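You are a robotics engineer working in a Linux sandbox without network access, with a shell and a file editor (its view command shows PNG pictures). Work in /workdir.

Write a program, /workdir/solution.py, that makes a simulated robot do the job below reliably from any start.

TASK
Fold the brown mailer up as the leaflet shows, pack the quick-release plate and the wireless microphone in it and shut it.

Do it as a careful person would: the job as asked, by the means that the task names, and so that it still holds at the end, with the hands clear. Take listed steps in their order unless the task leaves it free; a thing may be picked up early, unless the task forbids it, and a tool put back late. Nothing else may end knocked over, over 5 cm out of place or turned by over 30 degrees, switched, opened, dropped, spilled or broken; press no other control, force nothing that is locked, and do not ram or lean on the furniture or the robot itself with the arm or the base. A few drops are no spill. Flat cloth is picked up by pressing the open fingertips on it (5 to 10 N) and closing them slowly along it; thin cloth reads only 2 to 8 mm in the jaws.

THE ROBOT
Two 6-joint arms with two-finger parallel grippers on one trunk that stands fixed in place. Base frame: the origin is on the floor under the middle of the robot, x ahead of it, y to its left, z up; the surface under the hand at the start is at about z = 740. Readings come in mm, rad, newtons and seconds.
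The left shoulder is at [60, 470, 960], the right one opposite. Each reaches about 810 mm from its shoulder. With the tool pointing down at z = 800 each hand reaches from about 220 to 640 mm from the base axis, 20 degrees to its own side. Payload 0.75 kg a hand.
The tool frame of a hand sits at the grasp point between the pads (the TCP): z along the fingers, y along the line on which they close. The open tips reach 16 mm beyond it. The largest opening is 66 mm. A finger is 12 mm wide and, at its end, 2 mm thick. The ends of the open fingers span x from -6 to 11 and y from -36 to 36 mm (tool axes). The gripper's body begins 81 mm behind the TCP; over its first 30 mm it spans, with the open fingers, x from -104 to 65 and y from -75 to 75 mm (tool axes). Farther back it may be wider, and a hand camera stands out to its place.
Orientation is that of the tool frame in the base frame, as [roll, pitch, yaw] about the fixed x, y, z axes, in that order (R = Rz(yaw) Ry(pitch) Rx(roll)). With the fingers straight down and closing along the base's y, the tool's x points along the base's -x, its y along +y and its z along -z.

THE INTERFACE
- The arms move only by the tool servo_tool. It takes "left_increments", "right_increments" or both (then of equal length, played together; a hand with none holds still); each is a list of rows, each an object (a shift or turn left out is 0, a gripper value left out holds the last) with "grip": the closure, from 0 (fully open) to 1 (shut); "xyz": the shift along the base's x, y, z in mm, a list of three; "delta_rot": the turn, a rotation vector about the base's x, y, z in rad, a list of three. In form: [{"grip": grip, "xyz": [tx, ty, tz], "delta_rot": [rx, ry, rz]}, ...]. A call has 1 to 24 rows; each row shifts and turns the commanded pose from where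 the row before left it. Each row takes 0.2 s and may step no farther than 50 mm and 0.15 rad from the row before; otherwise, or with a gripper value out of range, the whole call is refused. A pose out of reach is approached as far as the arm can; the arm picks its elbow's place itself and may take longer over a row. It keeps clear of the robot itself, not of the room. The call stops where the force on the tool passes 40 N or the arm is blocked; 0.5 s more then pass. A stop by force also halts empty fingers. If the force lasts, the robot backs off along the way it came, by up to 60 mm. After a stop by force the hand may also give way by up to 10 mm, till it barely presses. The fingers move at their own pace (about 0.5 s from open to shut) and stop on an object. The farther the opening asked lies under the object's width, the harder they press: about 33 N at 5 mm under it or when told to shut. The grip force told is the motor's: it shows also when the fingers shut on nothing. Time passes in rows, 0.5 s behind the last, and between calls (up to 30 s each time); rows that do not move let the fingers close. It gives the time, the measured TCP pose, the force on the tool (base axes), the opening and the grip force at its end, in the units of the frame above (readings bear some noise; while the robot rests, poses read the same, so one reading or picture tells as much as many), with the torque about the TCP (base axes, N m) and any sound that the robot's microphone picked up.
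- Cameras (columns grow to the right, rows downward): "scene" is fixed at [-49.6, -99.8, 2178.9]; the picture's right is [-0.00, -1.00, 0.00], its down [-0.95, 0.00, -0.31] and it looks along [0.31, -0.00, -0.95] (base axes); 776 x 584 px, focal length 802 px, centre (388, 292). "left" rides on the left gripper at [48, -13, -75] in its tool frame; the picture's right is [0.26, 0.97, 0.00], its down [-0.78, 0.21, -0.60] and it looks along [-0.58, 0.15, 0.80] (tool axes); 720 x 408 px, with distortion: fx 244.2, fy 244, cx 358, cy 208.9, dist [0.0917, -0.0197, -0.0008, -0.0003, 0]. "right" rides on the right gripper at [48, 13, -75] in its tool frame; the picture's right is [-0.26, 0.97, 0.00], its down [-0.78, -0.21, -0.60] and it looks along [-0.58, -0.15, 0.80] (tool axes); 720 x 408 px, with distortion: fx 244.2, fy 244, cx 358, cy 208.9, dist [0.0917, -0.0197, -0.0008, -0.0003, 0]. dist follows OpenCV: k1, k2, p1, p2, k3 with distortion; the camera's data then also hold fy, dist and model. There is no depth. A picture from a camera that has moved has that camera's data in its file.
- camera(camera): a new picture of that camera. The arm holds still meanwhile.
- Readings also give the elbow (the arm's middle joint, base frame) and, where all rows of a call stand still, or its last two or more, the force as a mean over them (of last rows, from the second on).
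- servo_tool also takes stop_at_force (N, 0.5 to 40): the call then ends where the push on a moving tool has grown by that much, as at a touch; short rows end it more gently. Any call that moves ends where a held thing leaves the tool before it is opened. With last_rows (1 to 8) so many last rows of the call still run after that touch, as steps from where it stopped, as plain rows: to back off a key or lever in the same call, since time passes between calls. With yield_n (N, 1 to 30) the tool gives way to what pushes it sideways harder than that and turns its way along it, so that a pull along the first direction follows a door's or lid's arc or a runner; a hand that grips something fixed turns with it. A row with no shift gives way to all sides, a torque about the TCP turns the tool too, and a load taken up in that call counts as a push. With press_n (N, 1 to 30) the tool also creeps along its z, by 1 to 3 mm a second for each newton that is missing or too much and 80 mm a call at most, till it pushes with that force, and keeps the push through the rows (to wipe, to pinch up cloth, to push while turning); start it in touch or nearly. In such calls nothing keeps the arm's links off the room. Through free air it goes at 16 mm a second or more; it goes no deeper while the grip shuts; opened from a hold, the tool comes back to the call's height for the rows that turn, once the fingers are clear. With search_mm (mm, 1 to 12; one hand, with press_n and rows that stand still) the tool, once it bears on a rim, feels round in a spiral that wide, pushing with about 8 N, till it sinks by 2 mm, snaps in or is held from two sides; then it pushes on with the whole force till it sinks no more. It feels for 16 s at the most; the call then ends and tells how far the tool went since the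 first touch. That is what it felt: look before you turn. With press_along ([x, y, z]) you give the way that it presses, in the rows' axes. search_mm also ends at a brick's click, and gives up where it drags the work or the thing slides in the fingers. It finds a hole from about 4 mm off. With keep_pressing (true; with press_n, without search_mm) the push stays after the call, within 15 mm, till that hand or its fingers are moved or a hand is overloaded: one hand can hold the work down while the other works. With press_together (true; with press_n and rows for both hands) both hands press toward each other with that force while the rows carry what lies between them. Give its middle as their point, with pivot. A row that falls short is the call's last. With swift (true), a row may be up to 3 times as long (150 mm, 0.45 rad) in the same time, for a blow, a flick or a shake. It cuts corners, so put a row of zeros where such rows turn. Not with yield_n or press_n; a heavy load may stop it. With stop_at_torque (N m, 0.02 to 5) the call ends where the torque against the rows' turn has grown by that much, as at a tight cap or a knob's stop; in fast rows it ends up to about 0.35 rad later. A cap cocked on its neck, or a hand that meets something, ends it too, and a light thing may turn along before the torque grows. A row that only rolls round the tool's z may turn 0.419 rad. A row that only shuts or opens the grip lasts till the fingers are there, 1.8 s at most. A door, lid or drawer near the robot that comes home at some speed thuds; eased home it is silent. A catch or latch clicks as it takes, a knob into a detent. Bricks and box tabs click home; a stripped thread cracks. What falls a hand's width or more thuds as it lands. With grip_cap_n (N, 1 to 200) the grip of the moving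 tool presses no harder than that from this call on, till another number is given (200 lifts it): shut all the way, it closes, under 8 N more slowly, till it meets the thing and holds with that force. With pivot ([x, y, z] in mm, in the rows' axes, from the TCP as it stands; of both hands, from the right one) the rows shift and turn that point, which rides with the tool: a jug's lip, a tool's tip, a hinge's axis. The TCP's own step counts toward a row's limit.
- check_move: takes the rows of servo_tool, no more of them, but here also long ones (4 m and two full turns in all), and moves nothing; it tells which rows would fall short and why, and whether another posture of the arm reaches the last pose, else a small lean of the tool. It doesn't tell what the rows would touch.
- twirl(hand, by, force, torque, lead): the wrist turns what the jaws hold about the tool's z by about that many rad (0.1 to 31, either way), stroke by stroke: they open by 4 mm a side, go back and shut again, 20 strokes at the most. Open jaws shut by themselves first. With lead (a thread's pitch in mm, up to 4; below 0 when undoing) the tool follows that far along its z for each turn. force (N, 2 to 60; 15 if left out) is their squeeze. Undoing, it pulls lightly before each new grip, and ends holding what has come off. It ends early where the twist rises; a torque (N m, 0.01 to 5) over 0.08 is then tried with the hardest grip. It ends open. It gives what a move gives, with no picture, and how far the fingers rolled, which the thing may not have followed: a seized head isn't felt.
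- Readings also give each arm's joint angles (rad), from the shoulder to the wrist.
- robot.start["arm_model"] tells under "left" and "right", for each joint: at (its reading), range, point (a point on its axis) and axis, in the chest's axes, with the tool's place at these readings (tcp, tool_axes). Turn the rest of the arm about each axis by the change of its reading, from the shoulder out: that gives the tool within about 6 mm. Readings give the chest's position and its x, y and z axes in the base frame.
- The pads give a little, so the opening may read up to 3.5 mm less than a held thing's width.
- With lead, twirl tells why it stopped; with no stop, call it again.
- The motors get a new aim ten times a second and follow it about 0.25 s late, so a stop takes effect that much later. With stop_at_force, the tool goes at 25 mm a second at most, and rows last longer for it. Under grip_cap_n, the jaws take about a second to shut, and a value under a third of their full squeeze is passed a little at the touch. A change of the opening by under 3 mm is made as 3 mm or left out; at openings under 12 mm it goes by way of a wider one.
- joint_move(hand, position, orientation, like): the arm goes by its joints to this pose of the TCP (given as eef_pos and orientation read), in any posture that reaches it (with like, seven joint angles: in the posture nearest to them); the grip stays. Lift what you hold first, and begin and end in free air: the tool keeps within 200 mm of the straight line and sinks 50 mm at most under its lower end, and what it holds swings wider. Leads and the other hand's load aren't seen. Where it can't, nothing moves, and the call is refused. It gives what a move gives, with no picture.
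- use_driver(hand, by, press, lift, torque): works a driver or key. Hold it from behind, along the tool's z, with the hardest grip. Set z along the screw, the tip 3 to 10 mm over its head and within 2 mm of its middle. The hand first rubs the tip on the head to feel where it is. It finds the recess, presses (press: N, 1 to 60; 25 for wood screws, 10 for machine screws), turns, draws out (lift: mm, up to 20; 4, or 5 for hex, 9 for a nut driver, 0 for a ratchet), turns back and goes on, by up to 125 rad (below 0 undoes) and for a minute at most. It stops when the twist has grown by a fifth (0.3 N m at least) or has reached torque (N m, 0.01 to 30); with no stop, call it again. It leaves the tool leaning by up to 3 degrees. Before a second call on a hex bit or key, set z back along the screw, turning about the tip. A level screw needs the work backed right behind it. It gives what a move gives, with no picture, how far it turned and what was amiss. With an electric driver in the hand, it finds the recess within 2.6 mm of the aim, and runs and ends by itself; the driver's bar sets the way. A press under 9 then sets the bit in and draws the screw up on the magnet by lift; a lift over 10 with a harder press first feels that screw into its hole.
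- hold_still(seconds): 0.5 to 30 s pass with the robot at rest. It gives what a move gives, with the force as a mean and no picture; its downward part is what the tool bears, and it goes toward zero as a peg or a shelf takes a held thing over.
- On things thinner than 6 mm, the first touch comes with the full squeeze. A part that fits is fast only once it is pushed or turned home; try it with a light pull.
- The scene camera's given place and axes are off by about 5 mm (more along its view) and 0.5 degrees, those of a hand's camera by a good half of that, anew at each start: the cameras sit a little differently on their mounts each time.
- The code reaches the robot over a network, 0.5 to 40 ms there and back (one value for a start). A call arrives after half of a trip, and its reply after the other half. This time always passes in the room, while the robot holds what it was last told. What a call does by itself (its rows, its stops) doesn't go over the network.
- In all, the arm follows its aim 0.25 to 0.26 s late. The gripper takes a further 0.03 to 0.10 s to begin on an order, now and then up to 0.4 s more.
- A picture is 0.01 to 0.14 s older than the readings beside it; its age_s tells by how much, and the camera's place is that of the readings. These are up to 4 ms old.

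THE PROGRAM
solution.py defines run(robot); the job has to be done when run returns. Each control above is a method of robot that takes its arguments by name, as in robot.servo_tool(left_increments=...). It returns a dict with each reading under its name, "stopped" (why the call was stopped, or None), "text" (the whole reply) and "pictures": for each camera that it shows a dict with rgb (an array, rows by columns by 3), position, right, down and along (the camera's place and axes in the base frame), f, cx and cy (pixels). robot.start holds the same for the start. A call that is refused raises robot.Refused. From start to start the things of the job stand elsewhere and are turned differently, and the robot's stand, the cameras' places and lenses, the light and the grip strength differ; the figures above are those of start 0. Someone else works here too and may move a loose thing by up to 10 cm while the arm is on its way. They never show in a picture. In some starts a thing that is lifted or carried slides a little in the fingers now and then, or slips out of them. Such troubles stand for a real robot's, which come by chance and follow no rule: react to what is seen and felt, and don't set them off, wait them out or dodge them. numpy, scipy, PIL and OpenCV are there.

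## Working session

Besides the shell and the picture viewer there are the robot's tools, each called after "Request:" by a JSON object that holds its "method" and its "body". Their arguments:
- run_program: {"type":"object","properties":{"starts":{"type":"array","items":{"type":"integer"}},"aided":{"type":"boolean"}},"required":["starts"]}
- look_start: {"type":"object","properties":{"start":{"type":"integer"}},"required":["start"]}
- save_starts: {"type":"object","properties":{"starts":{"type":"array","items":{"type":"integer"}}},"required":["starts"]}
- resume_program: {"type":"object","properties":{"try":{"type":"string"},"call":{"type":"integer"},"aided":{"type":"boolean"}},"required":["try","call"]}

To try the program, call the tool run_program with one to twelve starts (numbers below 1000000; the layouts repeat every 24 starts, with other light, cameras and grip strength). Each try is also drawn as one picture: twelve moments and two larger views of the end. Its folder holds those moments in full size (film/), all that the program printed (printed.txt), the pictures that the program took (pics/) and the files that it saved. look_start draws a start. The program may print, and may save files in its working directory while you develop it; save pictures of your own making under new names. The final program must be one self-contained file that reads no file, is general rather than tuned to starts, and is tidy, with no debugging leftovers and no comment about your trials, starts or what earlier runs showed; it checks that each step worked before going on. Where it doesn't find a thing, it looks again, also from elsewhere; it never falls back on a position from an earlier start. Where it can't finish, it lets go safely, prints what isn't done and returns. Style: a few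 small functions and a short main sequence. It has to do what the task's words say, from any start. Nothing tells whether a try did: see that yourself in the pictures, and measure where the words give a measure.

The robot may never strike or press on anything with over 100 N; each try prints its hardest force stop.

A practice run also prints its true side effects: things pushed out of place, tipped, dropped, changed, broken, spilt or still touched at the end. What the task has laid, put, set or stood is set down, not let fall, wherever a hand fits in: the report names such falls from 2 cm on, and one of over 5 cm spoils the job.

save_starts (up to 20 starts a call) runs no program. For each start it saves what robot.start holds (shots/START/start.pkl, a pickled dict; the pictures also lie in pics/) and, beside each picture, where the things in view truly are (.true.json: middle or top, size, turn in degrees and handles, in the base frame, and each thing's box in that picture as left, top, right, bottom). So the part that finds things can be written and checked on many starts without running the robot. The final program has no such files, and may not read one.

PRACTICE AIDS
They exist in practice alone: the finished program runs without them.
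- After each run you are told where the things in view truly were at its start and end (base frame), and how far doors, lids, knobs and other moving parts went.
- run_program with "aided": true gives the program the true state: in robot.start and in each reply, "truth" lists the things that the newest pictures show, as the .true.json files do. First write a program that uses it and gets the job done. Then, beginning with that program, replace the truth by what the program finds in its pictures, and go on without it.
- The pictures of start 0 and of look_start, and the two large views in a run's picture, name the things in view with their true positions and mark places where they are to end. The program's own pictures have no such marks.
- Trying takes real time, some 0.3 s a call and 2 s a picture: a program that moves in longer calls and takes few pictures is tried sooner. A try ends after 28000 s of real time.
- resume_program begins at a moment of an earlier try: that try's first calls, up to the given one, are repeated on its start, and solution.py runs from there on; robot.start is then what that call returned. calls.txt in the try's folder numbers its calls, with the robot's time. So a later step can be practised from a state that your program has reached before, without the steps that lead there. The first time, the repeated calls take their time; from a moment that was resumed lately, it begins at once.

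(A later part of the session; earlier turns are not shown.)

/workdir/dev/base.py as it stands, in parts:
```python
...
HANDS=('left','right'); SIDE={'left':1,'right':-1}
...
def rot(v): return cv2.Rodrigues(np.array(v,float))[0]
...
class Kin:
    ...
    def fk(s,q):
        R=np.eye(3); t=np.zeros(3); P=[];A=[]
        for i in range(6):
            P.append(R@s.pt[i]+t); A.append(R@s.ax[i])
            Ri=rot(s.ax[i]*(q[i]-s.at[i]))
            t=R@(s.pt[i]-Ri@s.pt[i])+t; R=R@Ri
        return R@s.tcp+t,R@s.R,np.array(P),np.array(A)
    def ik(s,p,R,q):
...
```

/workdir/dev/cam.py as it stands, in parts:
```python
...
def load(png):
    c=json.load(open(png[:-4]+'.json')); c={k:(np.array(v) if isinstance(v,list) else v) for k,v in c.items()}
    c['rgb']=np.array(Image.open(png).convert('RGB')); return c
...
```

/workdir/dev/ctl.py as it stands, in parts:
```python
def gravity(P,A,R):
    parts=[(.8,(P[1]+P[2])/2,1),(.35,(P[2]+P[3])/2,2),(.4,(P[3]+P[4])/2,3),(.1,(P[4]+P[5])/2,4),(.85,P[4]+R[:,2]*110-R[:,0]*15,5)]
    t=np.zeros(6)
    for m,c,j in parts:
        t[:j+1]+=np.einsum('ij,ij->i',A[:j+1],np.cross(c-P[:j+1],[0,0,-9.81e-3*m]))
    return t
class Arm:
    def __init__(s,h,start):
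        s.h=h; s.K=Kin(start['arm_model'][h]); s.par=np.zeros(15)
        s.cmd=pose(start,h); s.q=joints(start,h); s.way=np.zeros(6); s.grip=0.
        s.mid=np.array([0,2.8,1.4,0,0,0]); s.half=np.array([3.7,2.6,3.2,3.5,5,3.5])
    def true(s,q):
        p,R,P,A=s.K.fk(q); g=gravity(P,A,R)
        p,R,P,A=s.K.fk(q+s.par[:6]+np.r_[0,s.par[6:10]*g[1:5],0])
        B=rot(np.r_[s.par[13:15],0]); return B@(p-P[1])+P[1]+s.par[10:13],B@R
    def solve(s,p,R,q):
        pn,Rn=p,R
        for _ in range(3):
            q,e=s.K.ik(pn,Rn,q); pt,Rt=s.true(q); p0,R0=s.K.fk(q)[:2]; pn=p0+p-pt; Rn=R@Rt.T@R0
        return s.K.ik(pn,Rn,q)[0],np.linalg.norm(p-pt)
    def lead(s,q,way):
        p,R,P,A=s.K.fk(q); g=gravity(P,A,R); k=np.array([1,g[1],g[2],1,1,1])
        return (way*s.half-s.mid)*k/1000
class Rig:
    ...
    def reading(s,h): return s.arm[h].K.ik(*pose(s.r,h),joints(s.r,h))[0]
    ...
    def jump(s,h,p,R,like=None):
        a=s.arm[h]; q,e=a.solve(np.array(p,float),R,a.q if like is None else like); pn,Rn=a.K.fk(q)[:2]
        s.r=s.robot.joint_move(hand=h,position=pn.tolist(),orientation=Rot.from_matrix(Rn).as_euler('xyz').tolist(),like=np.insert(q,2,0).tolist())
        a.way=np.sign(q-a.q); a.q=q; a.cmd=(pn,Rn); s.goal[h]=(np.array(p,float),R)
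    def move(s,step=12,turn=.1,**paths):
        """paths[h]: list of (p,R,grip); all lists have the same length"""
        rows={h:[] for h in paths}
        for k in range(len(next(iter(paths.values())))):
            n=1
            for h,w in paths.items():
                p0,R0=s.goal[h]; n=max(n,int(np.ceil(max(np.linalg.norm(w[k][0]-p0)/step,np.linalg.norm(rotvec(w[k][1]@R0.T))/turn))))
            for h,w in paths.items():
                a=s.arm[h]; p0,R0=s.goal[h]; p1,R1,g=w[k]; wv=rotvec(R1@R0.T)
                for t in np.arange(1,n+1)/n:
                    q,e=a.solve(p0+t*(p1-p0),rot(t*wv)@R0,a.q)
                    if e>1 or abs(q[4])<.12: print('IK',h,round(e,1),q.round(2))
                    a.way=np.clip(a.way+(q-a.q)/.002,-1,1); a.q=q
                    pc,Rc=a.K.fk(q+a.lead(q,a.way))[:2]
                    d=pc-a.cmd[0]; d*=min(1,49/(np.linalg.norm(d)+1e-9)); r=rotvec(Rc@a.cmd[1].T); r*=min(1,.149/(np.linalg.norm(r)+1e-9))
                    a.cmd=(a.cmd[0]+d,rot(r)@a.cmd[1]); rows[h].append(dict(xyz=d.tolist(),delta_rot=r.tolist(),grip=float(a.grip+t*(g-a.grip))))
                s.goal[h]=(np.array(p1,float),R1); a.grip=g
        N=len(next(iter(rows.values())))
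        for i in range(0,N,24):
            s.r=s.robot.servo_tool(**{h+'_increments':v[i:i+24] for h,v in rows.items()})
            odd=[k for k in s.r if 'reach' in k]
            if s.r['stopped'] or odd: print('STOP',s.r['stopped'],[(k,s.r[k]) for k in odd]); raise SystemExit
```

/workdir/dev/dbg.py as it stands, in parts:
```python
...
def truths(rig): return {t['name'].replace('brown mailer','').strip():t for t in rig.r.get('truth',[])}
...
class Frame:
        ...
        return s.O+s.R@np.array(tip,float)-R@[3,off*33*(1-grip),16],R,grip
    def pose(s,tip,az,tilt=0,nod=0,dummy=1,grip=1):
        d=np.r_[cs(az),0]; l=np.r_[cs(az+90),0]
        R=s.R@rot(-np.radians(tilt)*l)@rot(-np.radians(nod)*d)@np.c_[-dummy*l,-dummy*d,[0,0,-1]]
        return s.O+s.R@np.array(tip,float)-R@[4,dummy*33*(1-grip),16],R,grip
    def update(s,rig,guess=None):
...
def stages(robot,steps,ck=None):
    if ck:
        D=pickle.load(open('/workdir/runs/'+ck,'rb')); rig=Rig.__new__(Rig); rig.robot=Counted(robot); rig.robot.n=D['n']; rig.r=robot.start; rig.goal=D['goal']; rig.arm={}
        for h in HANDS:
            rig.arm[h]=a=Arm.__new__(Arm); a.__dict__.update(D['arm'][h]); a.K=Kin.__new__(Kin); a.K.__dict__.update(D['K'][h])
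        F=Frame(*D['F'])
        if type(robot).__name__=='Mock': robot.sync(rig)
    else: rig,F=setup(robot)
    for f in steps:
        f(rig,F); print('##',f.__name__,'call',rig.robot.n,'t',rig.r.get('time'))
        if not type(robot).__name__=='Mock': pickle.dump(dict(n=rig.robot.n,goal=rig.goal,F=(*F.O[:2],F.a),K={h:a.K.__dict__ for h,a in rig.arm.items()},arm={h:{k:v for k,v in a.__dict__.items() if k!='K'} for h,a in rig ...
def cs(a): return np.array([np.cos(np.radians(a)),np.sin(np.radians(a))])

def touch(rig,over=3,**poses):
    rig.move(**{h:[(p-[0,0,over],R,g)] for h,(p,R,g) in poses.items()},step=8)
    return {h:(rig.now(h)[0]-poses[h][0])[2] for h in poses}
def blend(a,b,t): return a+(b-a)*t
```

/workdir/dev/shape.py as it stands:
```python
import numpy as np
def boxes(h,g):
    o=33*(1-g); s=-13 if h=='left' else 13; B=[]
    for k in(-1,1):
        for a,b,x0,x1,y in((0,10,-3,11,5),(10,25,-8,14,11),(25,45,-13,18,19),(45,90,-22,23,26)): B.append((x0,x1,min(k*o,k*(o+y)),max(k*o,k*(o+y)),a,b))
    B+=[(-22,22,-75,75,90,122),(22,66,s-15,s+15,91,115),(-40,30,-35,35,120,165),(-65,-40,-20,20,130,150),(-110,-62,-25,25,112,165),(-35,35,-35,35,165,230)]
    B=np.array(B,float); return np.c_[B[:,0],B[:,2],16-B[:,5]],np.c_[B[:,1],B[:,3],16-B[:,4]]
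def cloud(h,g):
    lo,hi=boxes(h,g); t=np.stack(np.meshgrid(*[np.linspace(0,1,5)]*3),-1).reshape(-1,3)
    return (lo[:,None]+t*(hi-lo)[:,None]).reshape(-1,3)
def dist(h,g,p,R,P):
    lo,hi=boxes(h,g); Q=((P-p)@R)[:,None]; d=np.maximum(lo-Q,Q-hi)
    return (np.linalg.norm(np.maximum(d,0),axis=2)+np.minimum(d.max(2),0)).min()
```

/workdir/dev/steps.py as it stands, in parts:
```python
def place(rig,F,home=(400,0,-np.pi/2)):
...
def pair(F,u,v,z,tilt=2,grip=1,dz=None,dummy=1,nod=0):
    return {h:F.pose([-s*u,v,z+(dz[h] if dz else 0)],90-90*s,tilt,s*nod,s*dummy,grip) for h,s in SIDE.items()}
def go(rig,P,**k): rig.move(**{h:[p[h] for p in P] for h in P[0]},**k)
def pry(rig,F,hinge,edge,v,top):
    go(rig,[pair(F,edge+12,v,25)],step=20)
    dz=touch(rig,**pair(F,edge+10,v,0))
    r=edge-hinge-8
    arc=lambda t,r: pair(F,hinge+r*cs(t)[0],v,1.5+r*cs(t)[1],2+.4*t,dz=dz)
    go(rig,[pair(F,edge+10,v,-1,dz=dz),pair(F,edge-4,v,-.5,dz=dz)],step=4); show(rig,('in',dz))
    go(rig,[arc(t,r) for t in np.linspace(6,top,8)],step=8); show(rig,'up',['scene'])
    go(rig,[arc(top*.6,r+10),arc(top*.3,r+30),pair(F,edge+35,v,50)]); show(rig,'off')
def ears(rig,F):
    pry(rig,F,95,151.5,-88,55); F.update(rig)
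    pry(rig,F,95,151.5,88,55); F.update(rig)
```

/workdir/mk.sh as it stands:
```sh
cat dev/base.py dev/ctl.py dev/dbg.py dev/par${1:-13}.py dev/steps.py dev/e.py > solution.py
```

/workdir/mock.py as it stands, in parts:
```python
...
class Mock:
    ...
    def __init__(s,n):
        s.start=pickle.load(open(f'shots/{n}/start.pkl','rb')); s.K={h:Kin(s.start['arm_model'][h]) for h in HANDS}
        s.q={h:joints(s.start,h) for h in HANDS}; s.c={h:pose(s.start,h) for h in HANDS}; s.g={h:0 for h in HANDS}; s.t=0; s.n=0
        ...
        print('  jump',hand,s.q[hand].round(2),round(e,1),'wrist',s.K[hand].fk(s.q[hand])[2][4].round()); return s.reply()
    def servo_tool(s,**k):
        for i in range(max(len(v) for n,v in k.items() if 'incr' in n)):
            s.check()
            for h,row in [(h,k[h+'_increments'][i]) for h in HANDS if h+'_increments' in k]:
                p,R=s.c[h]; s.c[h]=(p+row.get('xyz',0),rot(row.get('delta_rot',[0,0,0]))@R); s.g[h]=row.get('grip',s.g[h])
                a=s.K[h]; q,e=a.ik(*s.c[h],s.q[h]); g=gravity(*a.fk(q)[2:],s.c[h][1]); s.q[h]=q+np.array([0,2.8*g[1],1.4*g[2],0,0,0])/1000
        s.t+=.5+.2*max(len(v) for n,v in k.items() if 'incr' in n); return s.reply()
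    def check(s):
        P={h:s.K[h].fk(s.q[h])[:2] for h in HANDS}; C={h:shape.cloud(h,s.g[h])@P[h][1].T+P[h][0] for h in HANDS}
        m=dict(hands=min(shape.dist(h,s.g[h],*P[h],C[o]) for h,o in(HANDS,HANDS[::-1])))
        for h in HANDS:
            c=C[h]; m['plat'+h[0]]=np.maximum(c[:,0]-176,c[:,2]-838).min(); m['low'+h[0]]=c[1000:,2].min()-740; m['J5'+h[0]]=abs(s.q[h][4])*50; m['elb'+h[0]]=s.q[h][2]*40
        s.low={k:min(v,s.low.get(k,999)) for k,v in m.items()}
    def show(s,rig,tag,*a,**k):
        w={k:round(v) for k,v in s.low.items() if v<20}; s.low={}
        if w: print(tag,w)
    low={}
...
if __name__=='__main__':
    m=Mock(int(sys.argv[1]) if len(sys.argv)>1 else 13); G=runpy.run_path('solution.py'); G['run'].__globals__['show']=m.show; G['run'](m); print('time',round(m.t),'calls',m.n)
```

```bash
cd /workdir && cat > dev/e.py <<'E'
def stiff(rig,F):
    L=[]
    def log(tag):
        for h in HANDS:
            a=rig.arm[h]; q=rig.reading(h); qc=a.K.ik(*a.cmd,q)[0]
            L.append((h,tag,q,qc,np.array(rig.r[h+'_ft_force']),np.array(rig.r[h+'_wrist_torque']),a.K.fk(q)))
        print(tag,*[f"{np.round((l[2]-l[3])*1000).astype(int).tolist()} {l[4].round().astype(int).tolist()} {l[5].round(1).tolist()}".replace(', ',',') for l in L[-1:]])
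        pickle.dump(L,open('stiff.pkl','wb'))
    P=lambda du,dv,z: pair(F,200+du,-120+dv,z)
    go(rig,[P(0,0,60),P(0,0,20)],step=20)
    for z in (5,-5,-12,-20): go(rig,[P(0,0,z)],step=6); log(z)
    for d in ((8,0),(0,0),(-8,0),(0,0),(0,8),(0,0),(0,-8),(0,0)): go(rig,[P(*d,-20)],step=6); log(d)
    for z in (-12,-5,5): go(rig,[P(0,0,z)],step=6); log(z)
def run(robot): stages(robot,[stiff],'027_start13/ears.pkl')
E
sh mk.sh
```

```text
(no output)
```

Request:
{"method": "resume_program", "body": {"try": "027_start13", "call": 19}}

```text
start 13: the program ran to its end; ended at 39 s after 4 calls; force stops 1, the hardest at 47 N; side effects: none; picture: runs/029_start13/film.png
truly, at the start (base frame, mm): brown mailer middle [287.0, -17.0, 741.0], turned -85.0 degrees; quick-release plate middle [507.0, 217.0, 748.0], turned 1.0 degrees; brown mailer inside top [291.0, -17.0, 743.0], turned -85.0 degrees; wireless microphone middle [451.0, -298.0, 749.0], turned 132.0 degrees; brown mailer left back ear middle [367.0, 113.0, 741.0], turned to 0.0 degrees (shut 90.0, open 0.0); brown mailer left lid wing middle [461.0, 110.0, 741.0], turned to 0.0 degrees (shut 90.0, open 0.0); brown mailer left wall top middle [272.0, 147.0, 741.0], turned to 0.0 degrees (shut 90.0, open 0.0); brown mailer left inner wall middle [269.0, 181.0, 741.0], turned to 0.0 degrees (shut 90.0, open 0.0); brown mailer left outer wall middle [275.0, 112.0, 741.0], turned to 0.0 degrees (shut 90.0, open 0.0); brown mailer back wall middle [380.0, -9.0, 741.0], turned to -0.0 degrees (shut 90.0, open 0.0); brown mailer lid middle [470.0, 0.0, 741.0], turned to -0.0 degrees (shut 90.0, open 0.0); brown mailer left front ear middle [184.0, 97.0, 741.0], turned to -0.0 degrees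 (shut 90.0, open 0.0); brown mailer tuck flap middle [558.0, 7.0, 741.0], turned to -0.0 degrees (shut 90.0, open 0.0); brown mailer right inner wall middle [305.0, -215.0, 741.0], turned to 0.0 degrees (shut 90.0, open 0.0); brown mailer right wall top middle [302.0, -181.0, 741.0], turned to 0.0 degrees (shut 90.0, open 0.0); brown mailer right outer wall middle [298.0, -147.0, 741.0], turned to 0.0 degrees (shut 90.0, open 0.0)
truly, at the end (base frame, mm): brown mailer middle [403.0, 8.0, 742.0], turned -90.0 degrees; quick-release plate middle [569.0, 234.0, 748.0], turned 5.0 degrees; brown mailer inside top [407.0, 8.0, 743.0], turned -90.0 degrees; wireless microphone middle [451.0, -298.0, 749.0], turned 132.0 degrees; brown mailer right front ear middle [313.0, -113.0, 753.0], turned to 24.7 degrees (shut 90.0, open 0.0); brown mailer left front ear middle [311.0, 127.0, 754.0], turned to 27.1 degrees (shut 90.0, open 0.0); brown mailer left inner wall middle [402.0, 207.0, 742.0], turned to -0.0 degrees (shut 90.0, open 0.0); brown mailer right inner wall middle [405.0, -191.0, 742.0], turned to -0.0 degrees (shut 90.0, open 0.0); brown mailer left wall top middle [402.0, 173.0, 742.0], turned to 0.4 degrees (shut 90.0, open 0.0); brown mailer right wall top middle [405.0, -157.0, 742.0], turned to 0.4 degrees (shut 90.0, open 0.0); brown mailer left outer wall middle [402.0, 138.0, 742.0], turned to 0.2 degrees (shut 90.0, open 0.0); brown mailer right outer wall middle [404.0, -122.0, 742.0], turned to -0.1 degrees (shut 90.0, open 0.0); brown mailer front wall middle [311.0, 7.0, 742.0], turned to 0.0 degrees (shut 90.0, open 0.0); brown mailer left back ear middle [494.0, 129.0, 752.0], turned to 23.4 degrees (shut 90.0, open 0.0); brown mailer right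 back ear middle [496.0, -111.0, 753.0], turned to 24.4 degrees (shut 90.0, open 0.0); brown mailer back wall middle [496.0, 9.0, 742.0], turned to -0.0 degrees (shut 90.0, open 0.0)
truly, parts that move: brown mailer left back ear turns from 90 (shut) to 0 (open) degrees: 0 at the start, 0 to 23.4 on the way, 23.4 at the end; brown mailer left lid wing turns from 90 (shut) to 0 (open) degrees: 0 at the start, 0 to 0.1 on the way, 0.1 at the end; brown mailer left wall top turns from 90 (shut) to 0 (open) degrees: 0 at the start, 0 to 0.4 on the way, 0.4 at the end; brown mailer left inner wall turns from 90 (shut) to 0 (open) degrees: 0 at the start, 0 to 0 on the way, -0 at the end; brown mailer left outer wall turns from 90 (shut) to 0 (open) degrees: 0 at the start, 0 to 0.2 on the way, 0.2 at the end; brown mailer back wall turns from 90 (shut) to 0 (open) degrees: -0 at the start, -0 to -0 on the way, -0 at the end; brown mailer lid turns from 90 (shut) to 0 (open) degrees: -0 at the start, -0 to -0 on the way, -0 at the end; brown mailer left front ear turns from 90 (shut) to 0 (open) degrees: -0 at the start, -0 to 27.1 on the way, 27.1 at the end
5 [1,4,1,-2,4,8] [0,0,4] [-0.2,0.2,-0.0]
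-5 [0,-12,4,-4,15,7] [-2,-6,20] [-0.3,0.2,-0.1]
STOP stopped in row 2 (left hand): the force on the tool passed its limit at 47 N (the readings are from after the stop); the commanded pose is now the measured one []
```

```bash
cd /workdir && python3 - <<'E'
s=open('dev/e.py').read()
s=s.replace("(5,-5,-12,-20)","(5,-2,-7)").replace("((8,0),(0,0),(-8,0),(0,0),(0,8),(0,0),(0,-8),(0,0))","((7,0),(0,0),(-7,0),(0,0),(0,7),(0,0),(0,-7),(0,0))").replace("P(*d,-20)","P(*d,-7)").replace("(-12,-5,5)","(-2,5)").replace("200+du,-120+dv","185+du,-95+dv")
open('dev/e.py','w').write(s)
E
sh mk.sh
```

```text
(no output)
```

Request:
{"method": "resume_program", "body": {"try": "027_start13", "call": 19}}

```text
start 13: the program ran to its end; ended at 41 s after 7 calls; force stops 1, the hardest at 40 N; side effects: none; picture: runs/030_start13/film.png
truly, at the start (base frame, mm): brown mailer middle [287.0, -17.0, 741.0], turned -85.0 degrees; quick-release plate middle [507.0, 217.0, 748.0], turned 1.0 degrees; brown mailer inside top [291.0, -17.0, 743.0], turned -85.0 degrees; wireless microphone middle [451.0, -298.0, 749.0], turned 132.0 degrees; brown mailer left back ear middle [367.0, 113.0, 741.0], turned to 0.0 degrees (shut 90.0, open 0.0); brown mailer left lid wing middle [461.0, 110.0, 741.0], turned to 0.0 degrees (shut 90.0, open 0.0); brown mailer left wall top middle [272.0, 147.0, 741.0], turned to 0.0 degrees (shut 90.0, open 0.0); brown mailer left inner wall middle [269.0, 181.0, 741.0], turned to 0.0 degrees (shut 90.0, open 0.0); brown mailer left outer wall middle [275.0, 112.0, 741.0], turned to 0.0 degrees (shut 90.0, open 0.0); brown mailer back wall middle [380.0, -9.0, 741.0], turned to -0.0 degrees (shut 90.0, open 0.0); brown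 mailer lid middle [470.0, 0.0, 741.0], turned to -0.0 degrees (shut 90.0, open 0.0); brown mailer left front ear middle [184.0, 97.0, 741.0], turned to -0.0 degrees (shut 90.0, open 0.0); brown mailer tuck flap middle [558.0, 7.0, 741.0], turned to -0.0 degrees (shut 90.0, open 0.0); brown mailer right inner wall middle [305.0, -215.0, 741.0], turned to 0.0 degrees (shut 90.0, open 0.0); brown mailer right wall top middle [302.0, -181.0, 741.0], turned to 0.0 degrees (shut 90.0, open 0.0); brown mailer right outer wall middle [298.0, -147.0, 741.0], turned to 0.0 degrees (shut 90.0, open 0.0)
truly, at the end (base frame, mm): brown mailer middle [403.0, 8.0, 742.0], turned -90.0 degrees; quick-release plate middle [569.0, 234.0, 748.0], turned 5.0 degrees; brown mailer inside top [407.0, 8.0, 743.0], turned -90.0 degrees; wireless microphone middle [451.0, -298.0, 749.0], turned 132.0 degrees; brown mailer left front ear middle [311.0, 127.0, 754.0], turned to 27.1 degrees (shut 90.0, open 0.0); brown mailer right front ear middle [313.0, -113.0, 753.0], turned to 24.7 degrees (shut 90.0, open 0.0); brown mailer right inner wall middle [405.0, -191.0, 742.0], turned to -0.0 degrees (shut 90.0, open 0.0); brown mailer left inner wall middle [402.0, 207.0, 742.0], turned to -0.0 degrees (shut 90.0, open 0.0); brown mailer right wall top middle [405.0, -157.0, 742.0], turned to 0.4 degrees (shut 90.0, open 0.0); brown mailer left wall top middle [402.0, 173.0, 742.0], turned to 0.4 degrees (shut 90.0, open 0.0); brown mailer left outer wall middle [402.0, 138.0, 742.0], turned to 0.2 degrees (shut 90.0, open 0.0); brown mailer right outer wall middle [404.0, -122.0, 742.0], turned to -0.1 degrees (shut 90.0, open 0.0); brown mailer front wall middle [311.0, 7.0, 742.0],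 turned to 0.0 degrees (shut 90.0, open 0.0); brown mailer right back ear middle [496.0, -111.0, 753.0], turned to 24.4 degrees (shut 90.0, open 0.0); brown mailer left back ear middle [494.0, 129.0, 752.0], turned to 23.4 degrees (shut 90.0, open 0.0); brown mailer back wall middle [496.0, 9.0, 742.0], turned to -0.0 degrees (shut 90.0, open 0.0)
truly, parts that move: brown mailer left back ear turns from 90 (shut) to 0 (open) degrees: 0 at the start, 0 to 23.4 on the way, 23.4 at the end; brown mailer left lid wing turns from 90 (shut) to 0 (open) degrees: 0 at the start, 0 to 0.1 on the way, 0.1 at the end; brown mailer left wall top turns from 90 (shut) to 0 (open) degrees: 0 at the start, 0 to 0.4 on the way, 0.4 at the end; brown mailer left inner wall turns from 90 (shut) to 0 (open) degrees: 0 at the start, 0 to 0 on the way, -0 at the end; brown mailer left outer wall turns from 90 (shut) to 0 (open) degrees: 0 at the start, 0 to 0.2 on the way, 0.2 at the end; brown mailer back wall turns from 90 (shut) to 0 (open) degrees: -0 at the start, -0 to -0 on the way, -0 at the end; brown mailer lid turns from 90 (shut) to 0 (open) degrees: -0 at the start, -0 to -0 on the way, -0 at the end; brown mailer left front ear turns from 90 (shut) to 0 (open) degrees: -0 at the start, -0 to 27.1 on the way, 27.1 at the end
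5 [-2,8,3,0,1,2] [-2,-2,4] [-0.2,0.2,0.0]
-2 [-1,-5,6,-3,8,3] [-1,-5,16] [-0.3,0.2,-0.1]
-7 [-2,-18,7,-4,21,4] [-8,-11,28] [-0.4,0.3,-0.0]
(7, 0) [15,19,1,9,4,1] [0,8,6] [-0.2,0.4,0.0]
(0, 0) [-4,-17,21,2,12,-6] [-16,-18,26] [0.2,-0.2,0.0]
STOP stopped in row 2 (left hand): the force on the tool passed its limit at 40 N (the readings are from after the stop); the commanded pose is now the measured one []
```

```bash
cd /workdir && cat > t7.py <<'E'
import sys; sys.path.insert(0,'dev')
from base import *
exec(open('dev/ctl.py').read().split('class Arm')[0])
np.set_printoptions(suppress=True,linewidth=200,precision=2)
L=pickle.load(open('runs/030_start13/stiff.pkl','rb'))+pickle.load(open('runs/029_start13/stiff.pkl','rb'))
for h,tag,q,qc,F,T,(p,R,P,A) in sorted(L,key=lambda l:l[0]):
    g=gravity(P,A,R); Jv=np.cross(A,p-P)/1000
    print(h[0],tag,((q-qc)*1000).round().astype(int),'JF',Jv@F,'JT',(A@T)[3:],'g',g[1:3])
E
python3 t7.py
```

```text
l 5 [-1  3  1 -6  4  6] JF [ 0.19 -1.83 -1.18  0.06 -0.17 -0.  ] JT [-0.    0.33  0.01] g [6.45 2.53]
l -2 [ -3 -10   1  -1  14  -3] JF [-0.26 -6.42 -1.32 -0.08  1.04  0.  ] JT [-0.01  0.45  0.03] g [6.46 2.51]
l -7 [ -2 -23   4  -5  26   0] JF [-0.68 -8.65  0.07 -0.22  2.47  0.  ] JT [0.03 0.6  0.02] g [6.46 2.51]
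l (7, 0) [16 13 -3  4 11  5] JF [ 2.37 -4.61 -3.87  0.75 -0.96 -0.  ] JT [ 0.02  0.51 -0.06] g [6.41 2.5 ]
l (0, 0) [ -2 -23  18  -2  15  -2] JF [-0.8  -5.39  6.44 -0.26  5.26  0.  ] JT [-0.   -0.17 -0.05] g [6.46 2.51]
l 5 [-1  1  0 -7 -1  8] JF [-0.07 -2.28 -2.3  -0.02 -0.67 -0.  ] JT [0.09 0.33 0.07] g [5.97 2.34]
l -5 [ -1 -20   3 -12  14  11] JF [-0.72 -8.55 -1.23 -0.23  1.59  0.  ] JT [0.12 0.65 0.04] g [5.99 2.31]
r 5 [-2  8  3  0  1  2] JF [-0.1  -0.93  0.47 -0.04  0.55  0.  ] JT [-0.    0.28  0.  ] g [6.68 2.61]
r -2 [-1 -5  6 -3  8  3] JF [-0.98 -4.95 -0.83 -0.31  0.94  0.  ] JT [0.05 0.38 0.08] g [6.68 2.59]
r -7 [ -2 -18   7  -4  21   4] JF [-0.53 -7.86  0.66 -0.17  2.67  0.  ] JT [-0.01  0.48  0.04] g [6.68 2.59]
r (7, 0) [15 19  1  9  4  1] JF [ 2.18 -3.53 -3.66  0.74 -1.12 -0.  ] JT [ 0.09  0.41 -0.01] g [6.63 2.58]
r (0, 0) [ -4 -17  21   2  12  -6] JF [-0.02 -4.74  6.06 -0.05  4.98  0.  ] JT [-0.   -0.22 -0.  ] g [6.69 2.59]
r 5 [ 1  4  1 -2  4  8] JF [ 0.12 -1.43 -0.72  0.05 -0.01 -0.  ] JT [0.03 0.28 0.03] g [6.2  2.44]
r -5 [  0 -12   4  -4  15   7] JF [-0.79 -6.05 -0.92 -0.24  1.15  0.  ] JT [0.04 0.39 0.08] g [6.21 2.4 ]
```

```bash
cd /workdir
cat > dev/model.py <<'E'
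def mirrored(half): return half+[(-u,v) for u,v in half[::-1] if u]
def blank_panels():
    """name: (parent, point on the hinge, hinge axis, outline when flat)"""
    P={'base':(None,(0,0),(1,0),mirrored([(98.2,61.5),(98.2,-61.5)])),
       'front':('base',(0,-61.5),(-1,0),mirrored([(95,-61.5),(95,-124.3),(10,-124.3),(7,-117.2),(0,-114.3)])),
       'back':('base',(0,61.5),(1,0),mirrored([(95,124.5),(95,61.5)])),
       'lid':('back',(0,124.5),(1,0),mirrored([(87.3,244.3),(87.3,124.5)])),
       'tuck':('lid',(0,244.3),(1,0),mirrored([(61,301.7),(69,300),(75.5,295.5),(79.8,289),(81.3,281),(81.3,244.3)]))}
    ear=[(95,124),(128,120),(151.5,106),(151.5,68),(148.5,65.3),(95,65.3)]
    for side,s in (('left',-1),('right',1)):
        for name,parent,hinge,outline in (
            ('front ear','front',95,[(u,-v) for u,v in ear[::-1]]),('back ear','back',95,ear),
            ('wing','lid',87.3,[(87.3,237.3),(140.2,219),(140.2,176),(130,161.5),(120.5,150),(108.5,137),(98,130),(87.3,127)]),
            ('outer','base',98.2,[(98.2,63.5),(161.3,63.5),(161.3,-63.5),(98.2,-63.5)]),
            ('top',side+' outer',161.3,[(161.3,59),(168,59),(168,-59),(161.3,-59)]),
            ('inner',side+' top',168,[(168,59),(228,55),(228,45),(231,43),(231,23),(228,21),(228,-21),(231,-23),(231,-43),(228,-45),(228,-55),(168,-59)])):
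            P[side+' '+name]=(parent,(s*hinge,0),(0,-s),[(s*u,v) for u,v in outline[::s]])
    return P
PANELS=blank_panels()
def folded(angles):
    """name: (R, t) that takes flat (u, v, height over the middle of the card) into the blank's frame"""
    T={None:(np.eye(3),np.array([0,0,1.5]))}
    for name,(parent,point,axis,_) in PANELS.items():
        R0,t0=T[parent]; c=np.r_[point,0]; R=rot(np.r_[axis,0]*np.radians(angles.get(name,0)))
        T[name]=(R0@R,t0+R0@(c-R@c))
    return T
E
python3 - <<'E'
s=open('/workdir/dev/ctl.py').read()
s=s.replace("s.way=np.zeros(6); s.grip=0.","s.way=np.zeros(6); s.grip=0.; s.force=np.zeros(3); s.bent=s.q")
s=s.replace("""    def lead(s""","""    def give(s,q,force):
        p,R,P,A=s.K.fk(q); return np.array([7,2.8,3.3,10,11,10])*(np.cross(A,p+12*R[:,2]-P)@force)/1e6
    def lead(s""")
s=s.replace("a.way=np.sign(q-a.q); a.q=q;","a.way=np.sign(q-a.q); a.q=a.bent=q; a.force=np.zeros(3);")
s=s.replace("p1,R1,g=w[k];","p1,R1,g=w[k][:3]; f=w[k][3] if len(w[k])>3 else np.zeros(3);")
s=s.replace("a.way=np.clip(a.way+(q-a.q)/.002,-1,1); a.q=q\n                    pc,Rc=a.K.fk(q+a.lead(q,a.way))[:2]","b=q+a.give(q,a.force+t*(f-a.force)); a.way=np.clip(a.way+(b-a.bent)/.002,-1,1); a.q=q; a.bent=b\n                    pc,Rc=a.K.fk(b+a.lead(q,a.way))[:2]")
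s=s.replace("a.grip=g\n","a.grip=g; a.force=f\n")
s=s.replace("np.linalg.norm(w[k][0]-p0)/step,","np.linalg.norm(w[k][0]-p0)/step,np.linalg.norm((w[k][3] if len(w[k])>3 else 0)-s.arm[h].force)/8,")
open('/workdir/dev/ctl.py','w').write(s)
s=open('/workdir/dev/dbg.py').read()
s=s.replace("def pose(s,tip,az,tilt=0,nod=0,dummy=1,grip=1):","def pose(s,tip,az,tilt=0,nod=0,dummy=1,grip=1,force=(0,0,0)):")
s=s.replace("-R@[4,dummy*33*(1-grip),16],R,grip","-R@[4,dummy*33*(1-grip),16],R,grip,s.R@np.array(force,float)\n    def raw(s,tip,R,grip=1,off=0,force=(0,0,0)):\n        R=s.R@R; return s.O+s.R@np.array(tip,float)-R@[4,off,16],R,grip,s.R@np.array(force,float)")
s=s.replace("for h,(p,R,g) in poses.items()","for h,(p,R,g,*_) in poses.items()")
s=s.replace("a.__dict__.update(D['arm'][h]);","a.force=np.zeros(3); a.bent=D['arm'][h]['q']; a.__dict__.update(D['arm'][h]);")
s=s.replace("        F=Frame(*D['F'])\n","        F=Frame(*D['F'])\n")
s=s.replace("    for f in steps:\n","    rig.F=F\n    for f in steps:\n")
s+="\nSTATE={}\ndef assume(**k): STATE.update({n.replace('_',' '):v for n,v in k.items()})\n"
open('/workdir/dev/dbg.py','w').write(s)
s=open('/workdir/mock.py').read()
s=s.replace("        s.low={k:min","""        if s.F is not None:
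            T=s.G['folded'](s.G['STATE'])
            for n,v in s.G['STATE'].items():
                X=(s.grid(n)@T[n][0].T+T[n][1])@s.F.R.T+s.F.O
                for h in HANDS: m[h[0]+':'+n]=shape.dist(h,s.g[h],*P[h],X,body=True)+10
        s.low={k:min""")
s=s.replace("    low={}\n","""    low={}; F=None
    def grid(s,n):
        o=np.array(s.G['PANELS'][n][3],float); e=np.concatenate([np.linspace(a,b,6) for a,b in zip(o,np.roll(o,1,0))]); c=o.mean(0)
        e=np.concatenate([c+(e-c)*k for k in(1,.7,.35)]); return np.c_[e,0*e[:,0]]
""")
s=s.replace("        w={k:round(v) for k,v in s.low.items() if v<20}; s.low={}","        s.F=rig.F; w={k:round(v-10*(':' in k)) for k,v in s.low.items() if v<20}; s.low={}")
s=s.replace("G['run'](m);","m.G=G['run'].__globals__; G['run'](m);")
open('/workdir/mock.py','w').write(s)
s=open('/workdir/dev/shape.py').read()
s=s.replace("def dist(h,g,p,R,P):\n    lo,hi=boxes(h,g);","def dist(h,g,p,R,P,body=False):\n    lo,hi=boxes(h,g)\n    if body: lo,hi=lo[8:],hi[8:]\n    pass;")
open('/workdir/dev/shape.py','w').write(s)
E
echo 'cat dev/base.py dev/ctl.py dev/model.py dev/dbg.py dev/par${1:-13}.py dev/steps.py dev/e.py > solution.py' > mk.sh; cat dev/steps.py
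```

```text
def place(rig,F,home=(400,0,-np.pi/2)):
    home=np.array(home)
    H=lambda F,z,s: F.at([-s*115,0,z],90-s*90,84,0,1)
    both=lambda F,z: {h:H(F,z,SIDE[h]) for h in HANDS}
    go=lambda F,z,**k: rig.move(**k,**{h:[p] for h,p in both(F,z).items()})
    if rig.robot.n==0:
        for h in HANDS: rig.jump(h,*both(F,120)[h][:2])
    for i in range(3):
        go(F,20,step=20); touch(rig,over=5,**both(F,3))
        a=np.array([*F.O[:2],F.a]); G=Frame(*blend(a,home,1.15))
        go(G,-2,step=12,turn=.04); go(G,40); show(rig,'drag',['scene']); F.update(rig,home)
        if np.abs((np.array([*F.O[:2],F.a])-home)/[6,8,.04]).max()<1: break
def pair(F,u,v,z,tilt=2,grip=1,dz=None,dummy=1,nod=0):
    return {h:F.pose([-s*u,v,z+(dz[h] if dz else 0)],90-90*s,tilt,s*nod,s*dummy,grip) for h,s in SIDE.items()}
def go(rig,P,**k): rig.move(**{h:[p[h] for p in P] for h in P[0]},**k)
def pry(rig,F,hinge,edge,v,top):
    go(rig,[pair(F,edge+12,v,25)],step=20)
    dz=touch(rig,**pair(F,edge+10,v,0))
    r=edge-hinge-8
    arc=lambda t,r: pair(F,hinge+r*cs(t)[0],v,1.5+r*cs(t)[1],2+.4*t,dz=dz)
    go(rig,[pair(F,edge+10,v,-1,dz=dz),pair(F,edge-4,v,-.5,dz=dz)],step=4); show(rig,('in',dz))
    go(rig,[arc(t,r) for t in np.linspace(6,top,8)],step=8); show(rig,'up',['scene'])
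    go(rig,[arc(top*.6,r+10),arc(top*.3,r+30),pair(F,edge+35,v,50)]); show(rig,'off')
def ears(rig,F):
    pry(rig,F,95,151.5,-88,55); F.update(rig)
    pry(rig,F,95,151.5,88,55); F.update(rig)
```

```bash
cd /workdir && cat >> dev/steps.py <<'E'
def park(rig,F):
    T=truths(rig); W=Frame(0,0,0); P={}
    for h,n in (('left','quick-release plate'),('right','wireless microphone')):
        c=T[n]['centre']; yaw=(T[n]['yaw']+90+90)%180-90 if h=='right' else (T[n]['yaw']-0)%180-180*0
        P[h]=(np.array(c[:2]),T[n]['yaw'])
    def G(h,xy,yaw,z,g):
        yaw=(yaw+90+20*SIDE[h]+90)%180-90-20*SIDE[h]
        return np.r_[xy,740+z+16],rot([0,0,np.radians(yaw)])@np.diag([-1.,1,-1]),g
    for h in HANDS: rig.jump(h,*G(h,*P[h],100,0)[:2])
    rig.move(**{h:[G(h,*P[h],40,0),G(h,*P[h],5,0),G(h,*P[h],5,.5),G(h,*P[h],5,.5),G(h,*P[h],5,.5),G(h,*P[h],14,.5)]+[G(h,[400,430*s],90,z,g) for z,g in((14,.5),(5,.5),(5,0),(5,0),(60,0))] for h,s in SIDE.items()},step=20)
    for h in HANDS: rig.move(**{h:[pair(F,115,0,100)[h]]},step=30)
E
cat > dev/e.py <<'E'
def home(rig,F): place(rig,F,(345,0,-np.pi/2))
def wings(rig,F): pry(rig,F,87.3,140.2,197,55); F.update(rig)
def back(rig,F):
    assume(back=0,lid=0,tuck=0,right_wing=0,left_wing=0)
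    H=lambda z,u=30,f=0,fv=0: F.pose([u,-10,z],0,15,0,1,1,(0,fv,-f))
    def W(th,gap,ft=0,fr=0,d=24,lift=0,phi=None):
        phi=32*cs(th)[0] if phi is None else phi
        rad=np.r_[0,cs(th)]; n=np.r_[0,cs(th+90)]; u=np.array([1.,0,0]); out=cs(phi)[0]*u+cs(phi)[1]*n
        tip=[87.3,61.5,1.5+lift]+136*rad+d*(cs(max(phi,0)*.6)[0]*u+cs(max(phi,0)*.6)[1]*n)-1.5*n
        R=np.c_[DM*rad,np.cross(-out,DM*rad),-out]
        return F.raw(tip,R,1-gap/66,-np.sign(R[:,1]@n)*gap/2,ft*n-fr*rad)
    rig.move(left=[H(60,-100),H(20),H(3),H(3,f=16)],right=[W(0,66,d=100,lift=30),W(0,66,d=70,lift=-8),W(0,66,d=70,lift=-8),W(0,66,d=24,lift=-3)],step=16,turn=.14); show(rig,'in',['right'])
    rig.move(right=[W(5,66,2),W(12,66,3.7),W(22,30,3.7),W(35,0,3.7)],step=12); assume(back=35); show(rig,35,['scene'])
    assume(back=90)
    rig.move(right=[W(t,0,3.7,max(0,t-60)/3) for t in (45,60,75,90)],left=[H(3,f=16,fv=2)]*4,step=14); show(rig,90,['scene'])
    rig.move(left=[H(3),H(30),F.pose([-200,-30,60],0,40,0,1)],step=25); show(rig,'free')
    for ths in ((100,110,120),(130,140,150),(158,165,172)):
        rig.move(right=[W(t,np.interp(t,[140,160],[0,24]),3.7,np.interp(t,[110,160],[10,0])) for t in ths],step=14); assume(back=ths[-1]); show(rig,ths[-1],['scene'] if ths[-1]==172 else [])
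    assume(back=90)
    rig.move(right=[W(t,np.interp(t,[140,160],[0,24]),np.interp(t,[86,100],[0,3.7]),np.interp(t,[86,100,110,160],[0,10,10,0])) for t in (165,158,150,140,130,120,110,100,86)],step=14); show(rig,'up')
    p=W(86,0); rig.move(right=[(p[0],p[1],.5),(p[0]-70*p[1][:,2],p[1],.5)]); show(rig,'end',['scene'])
DM=-1
def run(robot): stages(robot,[park,home,wings,back])
E
python3 - <<'E'
s=open('/workdir/dev/steps.py').read()
s=s.replace("    if rig.robot.n==0:\n        for h in HANDS: rig.jump(h,*both(F,120)[h][:2])\n","")
s=s.replace("""        c=T[n]['centre']; yaw=(T[n]['yaw']+90+90)%180-90 if h=='right' else (T[n]['yaw']-0)%180-180*0
""","        c=T[n]['centre']\n")
open('/workdir/dev/steps.py','w').write(s)
s=open('/workdir/mock.py').read()
s=s.replace("s.start=pickle.load(open(f'shots/{n}/start.pkl','rb'));","s.start=pickle.load(open(f'shots/{n}/start.pkl','rb')); s.start['truth']=__import__('json').load(open(f'shots/{n}/pics/000_scene.true.json'))['things'];")
s=s.replace("m['J5'+h[0]]=","m['J6'+h[0]]=(3.14-abs(s.q[h][5]))*50; m['J4'+h[0]]=(3.14-abs(s.q[h][3]))*50; m['J5'+h[0]]=")
open('/workdir/mock.py','w').write(s)
E
sh mk.sh; python3 mock.py; sed -i 's/^DM=-1/DM=1/' dev/e.py; sh mk.sh; python3 mock.py | tail -12
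```

```text
  jump left [ 0.52  0.68  1.22 -0.04  1.26 -1.05] 0.0 wrist [ 510.  211. 1055.]
  jump right [ 0.41  0.41  1.69 -0.02  1.07 -0.3 ] 0.0 wrist [ 456. -296. 1057.]
## park call 6 t 16.8
no update
## home call 10 t 24.8
no update
## wings call 15 t 36.3
in {'lowr': 10}
35 {'lowr': 7}
90 {'l:back': 8, 'l:lid': -15}
free {'l:lid': -12, 'l:tuck': -13, 'l:left wing': -15}
120 {'J6r': 4}
150 {'J6r': 4}
172 {'platr': 19, 'lowr': 7, 'J6r': 4}
up {'platr': 16, 'lowr': 1, 'J6r': 4}
## back call 25 t 63.099999999999994
time 63 calls 25
IK right 244.7 [0.36 1.22 0.03 1.51 1.64 3.05]
up {'J6r': 4, 'elbr': 2}
IK right 244.7 [0.36 1.22 0.03 1.51 1.64 3.05]
IK right 250.9 [0.33 1.22 0.03 1.51 1.64 3.05]
IK right 257.2 [0.31 1.22 0.03 1.52 1.63 3.05]
IK right 263.6 [0.28 1.22 0.03 1.53 1.63 3.05]
IK right 270.0 [0.26 1.22 0.03 1.53 1.63 3.05]
IK right 276.5 [0.23 1.22 0.03 1.54 1.62 3.05]
IK right 283.0 [0.2  1.22 0.03 1.55 1.62 3.05]
end {'J6r': 13, 'elbr': 15}
## back call 25 t 64.50000000000001
time 65 calls 25
```

```bash
cd /workdir && cat >> dev/ctl.py <<'E'
    def fly(s,step=30,**goals):
        """straight line of the tool, with the wrist winding the way that its joints allow"""
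        ends={}
        for h,g in goals.items():
            a=s.arm[h]; tries=[a.solve(g[0],g[1],np.r_[a.q[:3],0,1.2,roll]) for roll in (-2,0,2)]
            ends[h]=min(tries,key=lambda t:t[1]*10+np.abs(t[0]-a.q).sum())[0]
        n=max(2,int(max(np.abs(ends[h]-s.arm[h].q).max() for h in goals)/.25)+1)
        s.move(step=step,turn=.145,**{h:[(blend(s.goal[h][0],g[0],t),s.arm[h].true(blend(s.arm[h].q,ends[h],t))[1],blend(s.arm[h].grip,g[2],t)) for t in np.arange(1,n)/n]+[g] for h,g in goals.items()})
E
python3 - <<'E'
s=open('/workdir/dev/e.py').read()
s=s.replace("F.pose([u,-10,z],0,15,0,1,1,","F.pose([u,-15,z],0,15,0,-1,1,").replace("F.pose([-200,-30,60],0,40,0,1)","F.pose([-200,-30,60],0,40,0,-1)")
s=s.replace("    rig.move(left=[H(60,-100),H(20),H(3),H(3,f=16)],right=[W(0,66,d=100,lift=30),","    rig.fly(left=H(70,-100),right=W(0,66,d=100,lift=40))\n    rig.move(left=[H(20),H(3),H(3,f=16)],right=[")
open('/workdir/dev/e.py','w').write(s)
E
sh mk.sh; python3 mock.py | tail -12
```

```text
## wings call 15 t 36.3
in {'lowr': 11}
35 {'lowr': 7}
90 {'lowr': 7}
free {'J6l': 4, 'lowr': 8}
120 {'J6l': 4, 'lowr': 8}
150 {'J6l': 4}
172 {'J6l': 4, 'lowr': -7}
up {'J6l': 4, 'lowr': -13}
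end {'J6l': 4}
## back call 25 t 64.7
time 65 calls 25
```

```bash
cd /workdir && python3 - <<'E'
s=open('/workdir/mock.py').read()
s=s.replace("P={h:s.K[h].fk(s.q[h])[:2] for h in HANDS};","P={h:s.rig.arm[h].true(s.rig.arm[h].K.ik(*s.path[h][s.i],s.q[h])[0]) if 0 else s.rig.sent[h][min(s.i,len(s.rig.sent[h])-1)] if h in s.rig.sent else s.rig.goal[h] for h in HANDS}; s.i+=1;".replace("s.rig.arm[h].true(s.rig.arm[h].K.ik(*s.path[h][s.i],s.q[h])[0]) if 0 else ",""))
s=s.replace("    def servo_tool(s,**k):\n","    def servo_tool(s,**k):\n        s.rig=s.G['RIG'][0]; s.F=s.rig.F\n        if s.rig.sent is not s.last: s.last=s.rig.sent; s.i=0\n")
s=s.replace("low={}; F=None","low={}; F=None; last=None")
s=s.replace("if w: print(tag,w)","if w: print(tag,w,*[s.q[h][3:].round(1) for h in HANDS])")
s=s.replace("s.g[h]=row.get('grip',s.g[h])\n                a=","s.g[h]=row.get('grip',s.g[h])\n                a=")
s=s.replace("            s.check()\n","").replace("s.q[h]=q+np.array([0,2.8*g[1],1.4*g[2],0,0,0])/1000\n","s.q[h]=q+np.array([0,2.8*g[1],1.4*g[2],0,0,0])/1000\n            s.check()\n")
open('/workdir/mock.py','w').write(s)
s=open('/workdir/dev/ctl.py').read()
s=s.replace("rows={h:[] for h in paths}\n","rows={h:[] for h in paths}; s.sent={h:[] for h in paths}\n").replace("                    if e>1 or","                    s.sent[h].append((p0+t*(p1-p0),rot(t*wv)@R0))\n                    if e>1 or")
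open('/workdir/dev/ctl.py','w').write(s)
s=open('/workdir/dev/dbg.py').read()
s=s.replace("    rig.F=F\n","    rig.F=F; RIG.append(rig)\n")+"RIG=[]\n"
open('/workdir/dev/dbg.py','w').write(s)
E
sh mk.sh; python3 mock.py | tail -12
```

```text
## home call 10 t 24.8
no update
## wings call 15 t 36.3
in {'lowr': 17} [ 0.1  0.8 -2.3] [1.3 1.  2.7]
free {'J6l': 4} [ 1.3  0.6 -3.1] [1.9 1.4 0.5]
120 {'J6l': 4} [ 1.3  0.6 -3.1] [ 1.6  1.4 -0. ]
150 {'J6l': 4} [ 1.3  0.6 -3.1] [ 1.6  1.1 -0.6]
172 {'J6l': 4, 'lowr': -8} [ 1.3  0.6 -3.1] [ 2.   0.9 -1.2]
up {'J6l': 4, 'lowr': -2} [ 1.3  0.6 -3.1] [1.9 1.4 0.5]
end {'J6l': 4} [ 1.3  0.6 -3.1] [1.8 1.5 0.5]
## back call 25 t 64.7
time 65 calls 25
```

```bash
cd /workdir && python3 - <<'E'
s=open('/workdir/dev/e.py').read()
s=s.replace("phi=32*cs(th)[0] if","phi=np.interp(th,[0,30,90,130,150,168],[32,28,0,-18,-30,-42]) if").replace("(158,165,172)","(158,164,168)").replace("==172","==168").replace("(165,158,150,140,130","(164,158,150,140,130")
s=s.replace("F.pose([-200,-30,60],0,40,0,-1)","F.pose([-250,-60,60],0,15,0,-1)")
open('/workdir/dev/e.py','w').write(s)
E
sh mk.sh; python3 mock.py | tail -7
```

```text
120 {'J6l': 12, 'lowr': 20} [ 0.4  0.5 -2.9] [ 1.7  1.4 -0. ]
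150 {'J6l': 12} [ 0.4  0.5 -2.9] [ 1.6  1.1 -0.5]
168 {'J6l': 12} [ 0.4  0.5 -2.9] [ 1.7  0.8 -0.8]
up {'J6l': 12, 'lowr': 20} [ 0.4  0.5 -2.9] [1.9 1.4 0.5]
end {'J6l': 12} [ 0.4  0.5 -2.9] [1.8 1.5 0.5]
## back call 25 t 65.5
time 66 calls 25
```

Request:
{"method": "run_program", "body": {"starts": [13], "aided": true}}

```text
start 13: the program ran to its end; ended at 24 s after 9 calls; force stops 1, the hardest at 40 N; side effects: return box right side is still touched; return box left side is still touched; picture: runs/031_start13/film.png
truly, at the start (base frame, mm): brown mailer middle [287.0, -17.0, 741.0], turned -85.0 degrees; quick-release plate middle [507.0, 217.0, 748.0], turned 1.0 degrees; brown mailer inside top [291.0, -17.0, 743.0], turned -85.0 degrees; wireless microphone middle [451.0, -298.0, 749.0], turned 132.0 degrees; brown mailer left back ear middle [367.0, 113.0, 741.0], turned to 0.0 degrees (shut 90.0, open 0.0); brown mailer left lid wing middle [461.0, 110.0, 741.0], turned to 0.0 degrees (shut 90.0, open 0.0); brown mailer left wall top middle [272.0, 147.0, 741.0], turned to 0.0 degrees (shut 90.0, open 0.0); brown mailer left inner wall middle [269.0, 181.0, 741.0], turned to 0.0 degrees (shut 90.0, open 0.0); brown mailer left outer wall middle [275.0, 112.0, 741.0], turned to 0.0 degrees (shut 90.0, open 0.0); brown mailer back wall middle [380.0, -9.0, 741.0], turned to -0.0 degrees (shut 90.0, open 0.0); brown mailer lid middle [470.0, 0.0, 741.0], turned to -0.0 degrees (shut 90.0, open 0.0); brown mailer left front ear middle [184.0, 97.0, 741.0], turned to -0.0 degrees (shut 90.0, open 0.0); brown mailer tuck flap middle [558.0, 7.0, 741.0], turned to -0.0 degrees (shut 90.0, open 0.0); brown mailer right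 inner wall middle [305.0, -215.0, 741.0], turned to 0.0 degrees (shut 90.0, open 0.0); brown mailer right wall top middle [302.0, -181.0, 741.0], turned to 0.0 degrees (shut 90.0, open 0.0); brown mailer right outer wall middle [298.0, -147.0, 741.0], turned to 0.0 degrees (shut 90.0, open 0.0)
truly, at the end (base frame, mm): brown mailer middle [294.0, -17.0, 741.0], turned -85.0 degrees; quick-release plate middle [404.0, 432.0, 748.0], turned 90.0 degrees; brown mailer inside top [298.0, -16.0, 743.0], turned -85.0 degrees; wireless microphone middle [401.0, -432.0, 749.0], turned 91.0 degrees; brown mailer left outer wall middle [284.0, 113.0, 741.0], turned to 0.0 degrees (shut 90.0, open 0.0); brown mailer right outer wall middle [304.0, -146.0, 742.0], turned to -0.0 degrees (shut 90.0, open 0.0); brown mailer left wall top middle [281.0, 148.0, 742.0], turned to 0.7 degrees (shut 90.0, open 0.0); brown mailer right wall top middle [307.0, -181.0, 742.0], turned to 0.8 degrees (shut 90.0, open 0.0); brown mailer left inner wall middle [278.0, 182.0, 742.0], turned to 0.0 degrees (shut 90.0, open 0.0); brown mailer right inner wall middle [310.0, -215.0, 742.0], turned to 0.0 degrees (shut 90.0, open 0.0); brown mailer right back ear middle [395.0, -132.0, 742.0], turned to 0.0 degrees (shut 90.0, open 0.0); brown mailer left back ear middle [376.0, 113.0, 742.0], turned to 0.1 degrees (shut 90.0, open 0.0); brown mailer left front ear middle [193.0, 98.0, 742.0], turned to 0.1 degrees (shut 90.0, open 0.0); brown mailer right front ear middle [212.0, -146.0, 742.0], turned to 0.0 degrees (shut 90.0, open 0.0); brown mailer back wall middle [387.0, -9.0, 741.0], turned to -0.0 degrees (shut 90.0, open 0.0); brown mailer front wall middle [201.0, -24.0, 742.0],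 turned to 0.1 degrees (shut 90.0, open 0.0)
truly, parts that move: brown mailer left back ear turns from 90 (shut) to 0 (open) degrees: 0 at the start, 0 to 0.1 on the way, 0.1 at the end; brown mailer left lid wing turns from 90 (shut) to 0 (open) degrees: 0 at the start, 0 to 0 on the way, 0 at the end; brown mailer left wall top turns from 90 (shut) to 0 (open) degrees: 0 at the start, 0 to 0.7 on the way, 0.7 at the end; brown mailer left inner wall turns from 90 (shut) to 0 (open) degrees: 0 at the start, 0 to 0 on the way, 0 at the end; brown mailer left outer wall turns from 90 (shut) to 0 (open) degrees: 0 at the start, 0 to 0 on the way, 0 at the end; brown mailer back wall turns from 90 (shut) to 0 (open) degrees: -0 at the start, -0 to -0 on the way, -0 at the end; brown mailer lid turns from 90 (shut) to 0 (open) degrees: -0 at the start, -0 to -0 on the way, -0 at the end; brown mailer left front ear turns from 90 (shut) to 0 (open) degrees: -0 at the start, -0 to 0.1 on the way, 0.1 at the end
## park call 6 t 17.6
STOP stopped in row 3 (right hand): the force on the tool passed its limit at 40 N (the readings are from after the stop); the commanded pose is now the measured one []
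```

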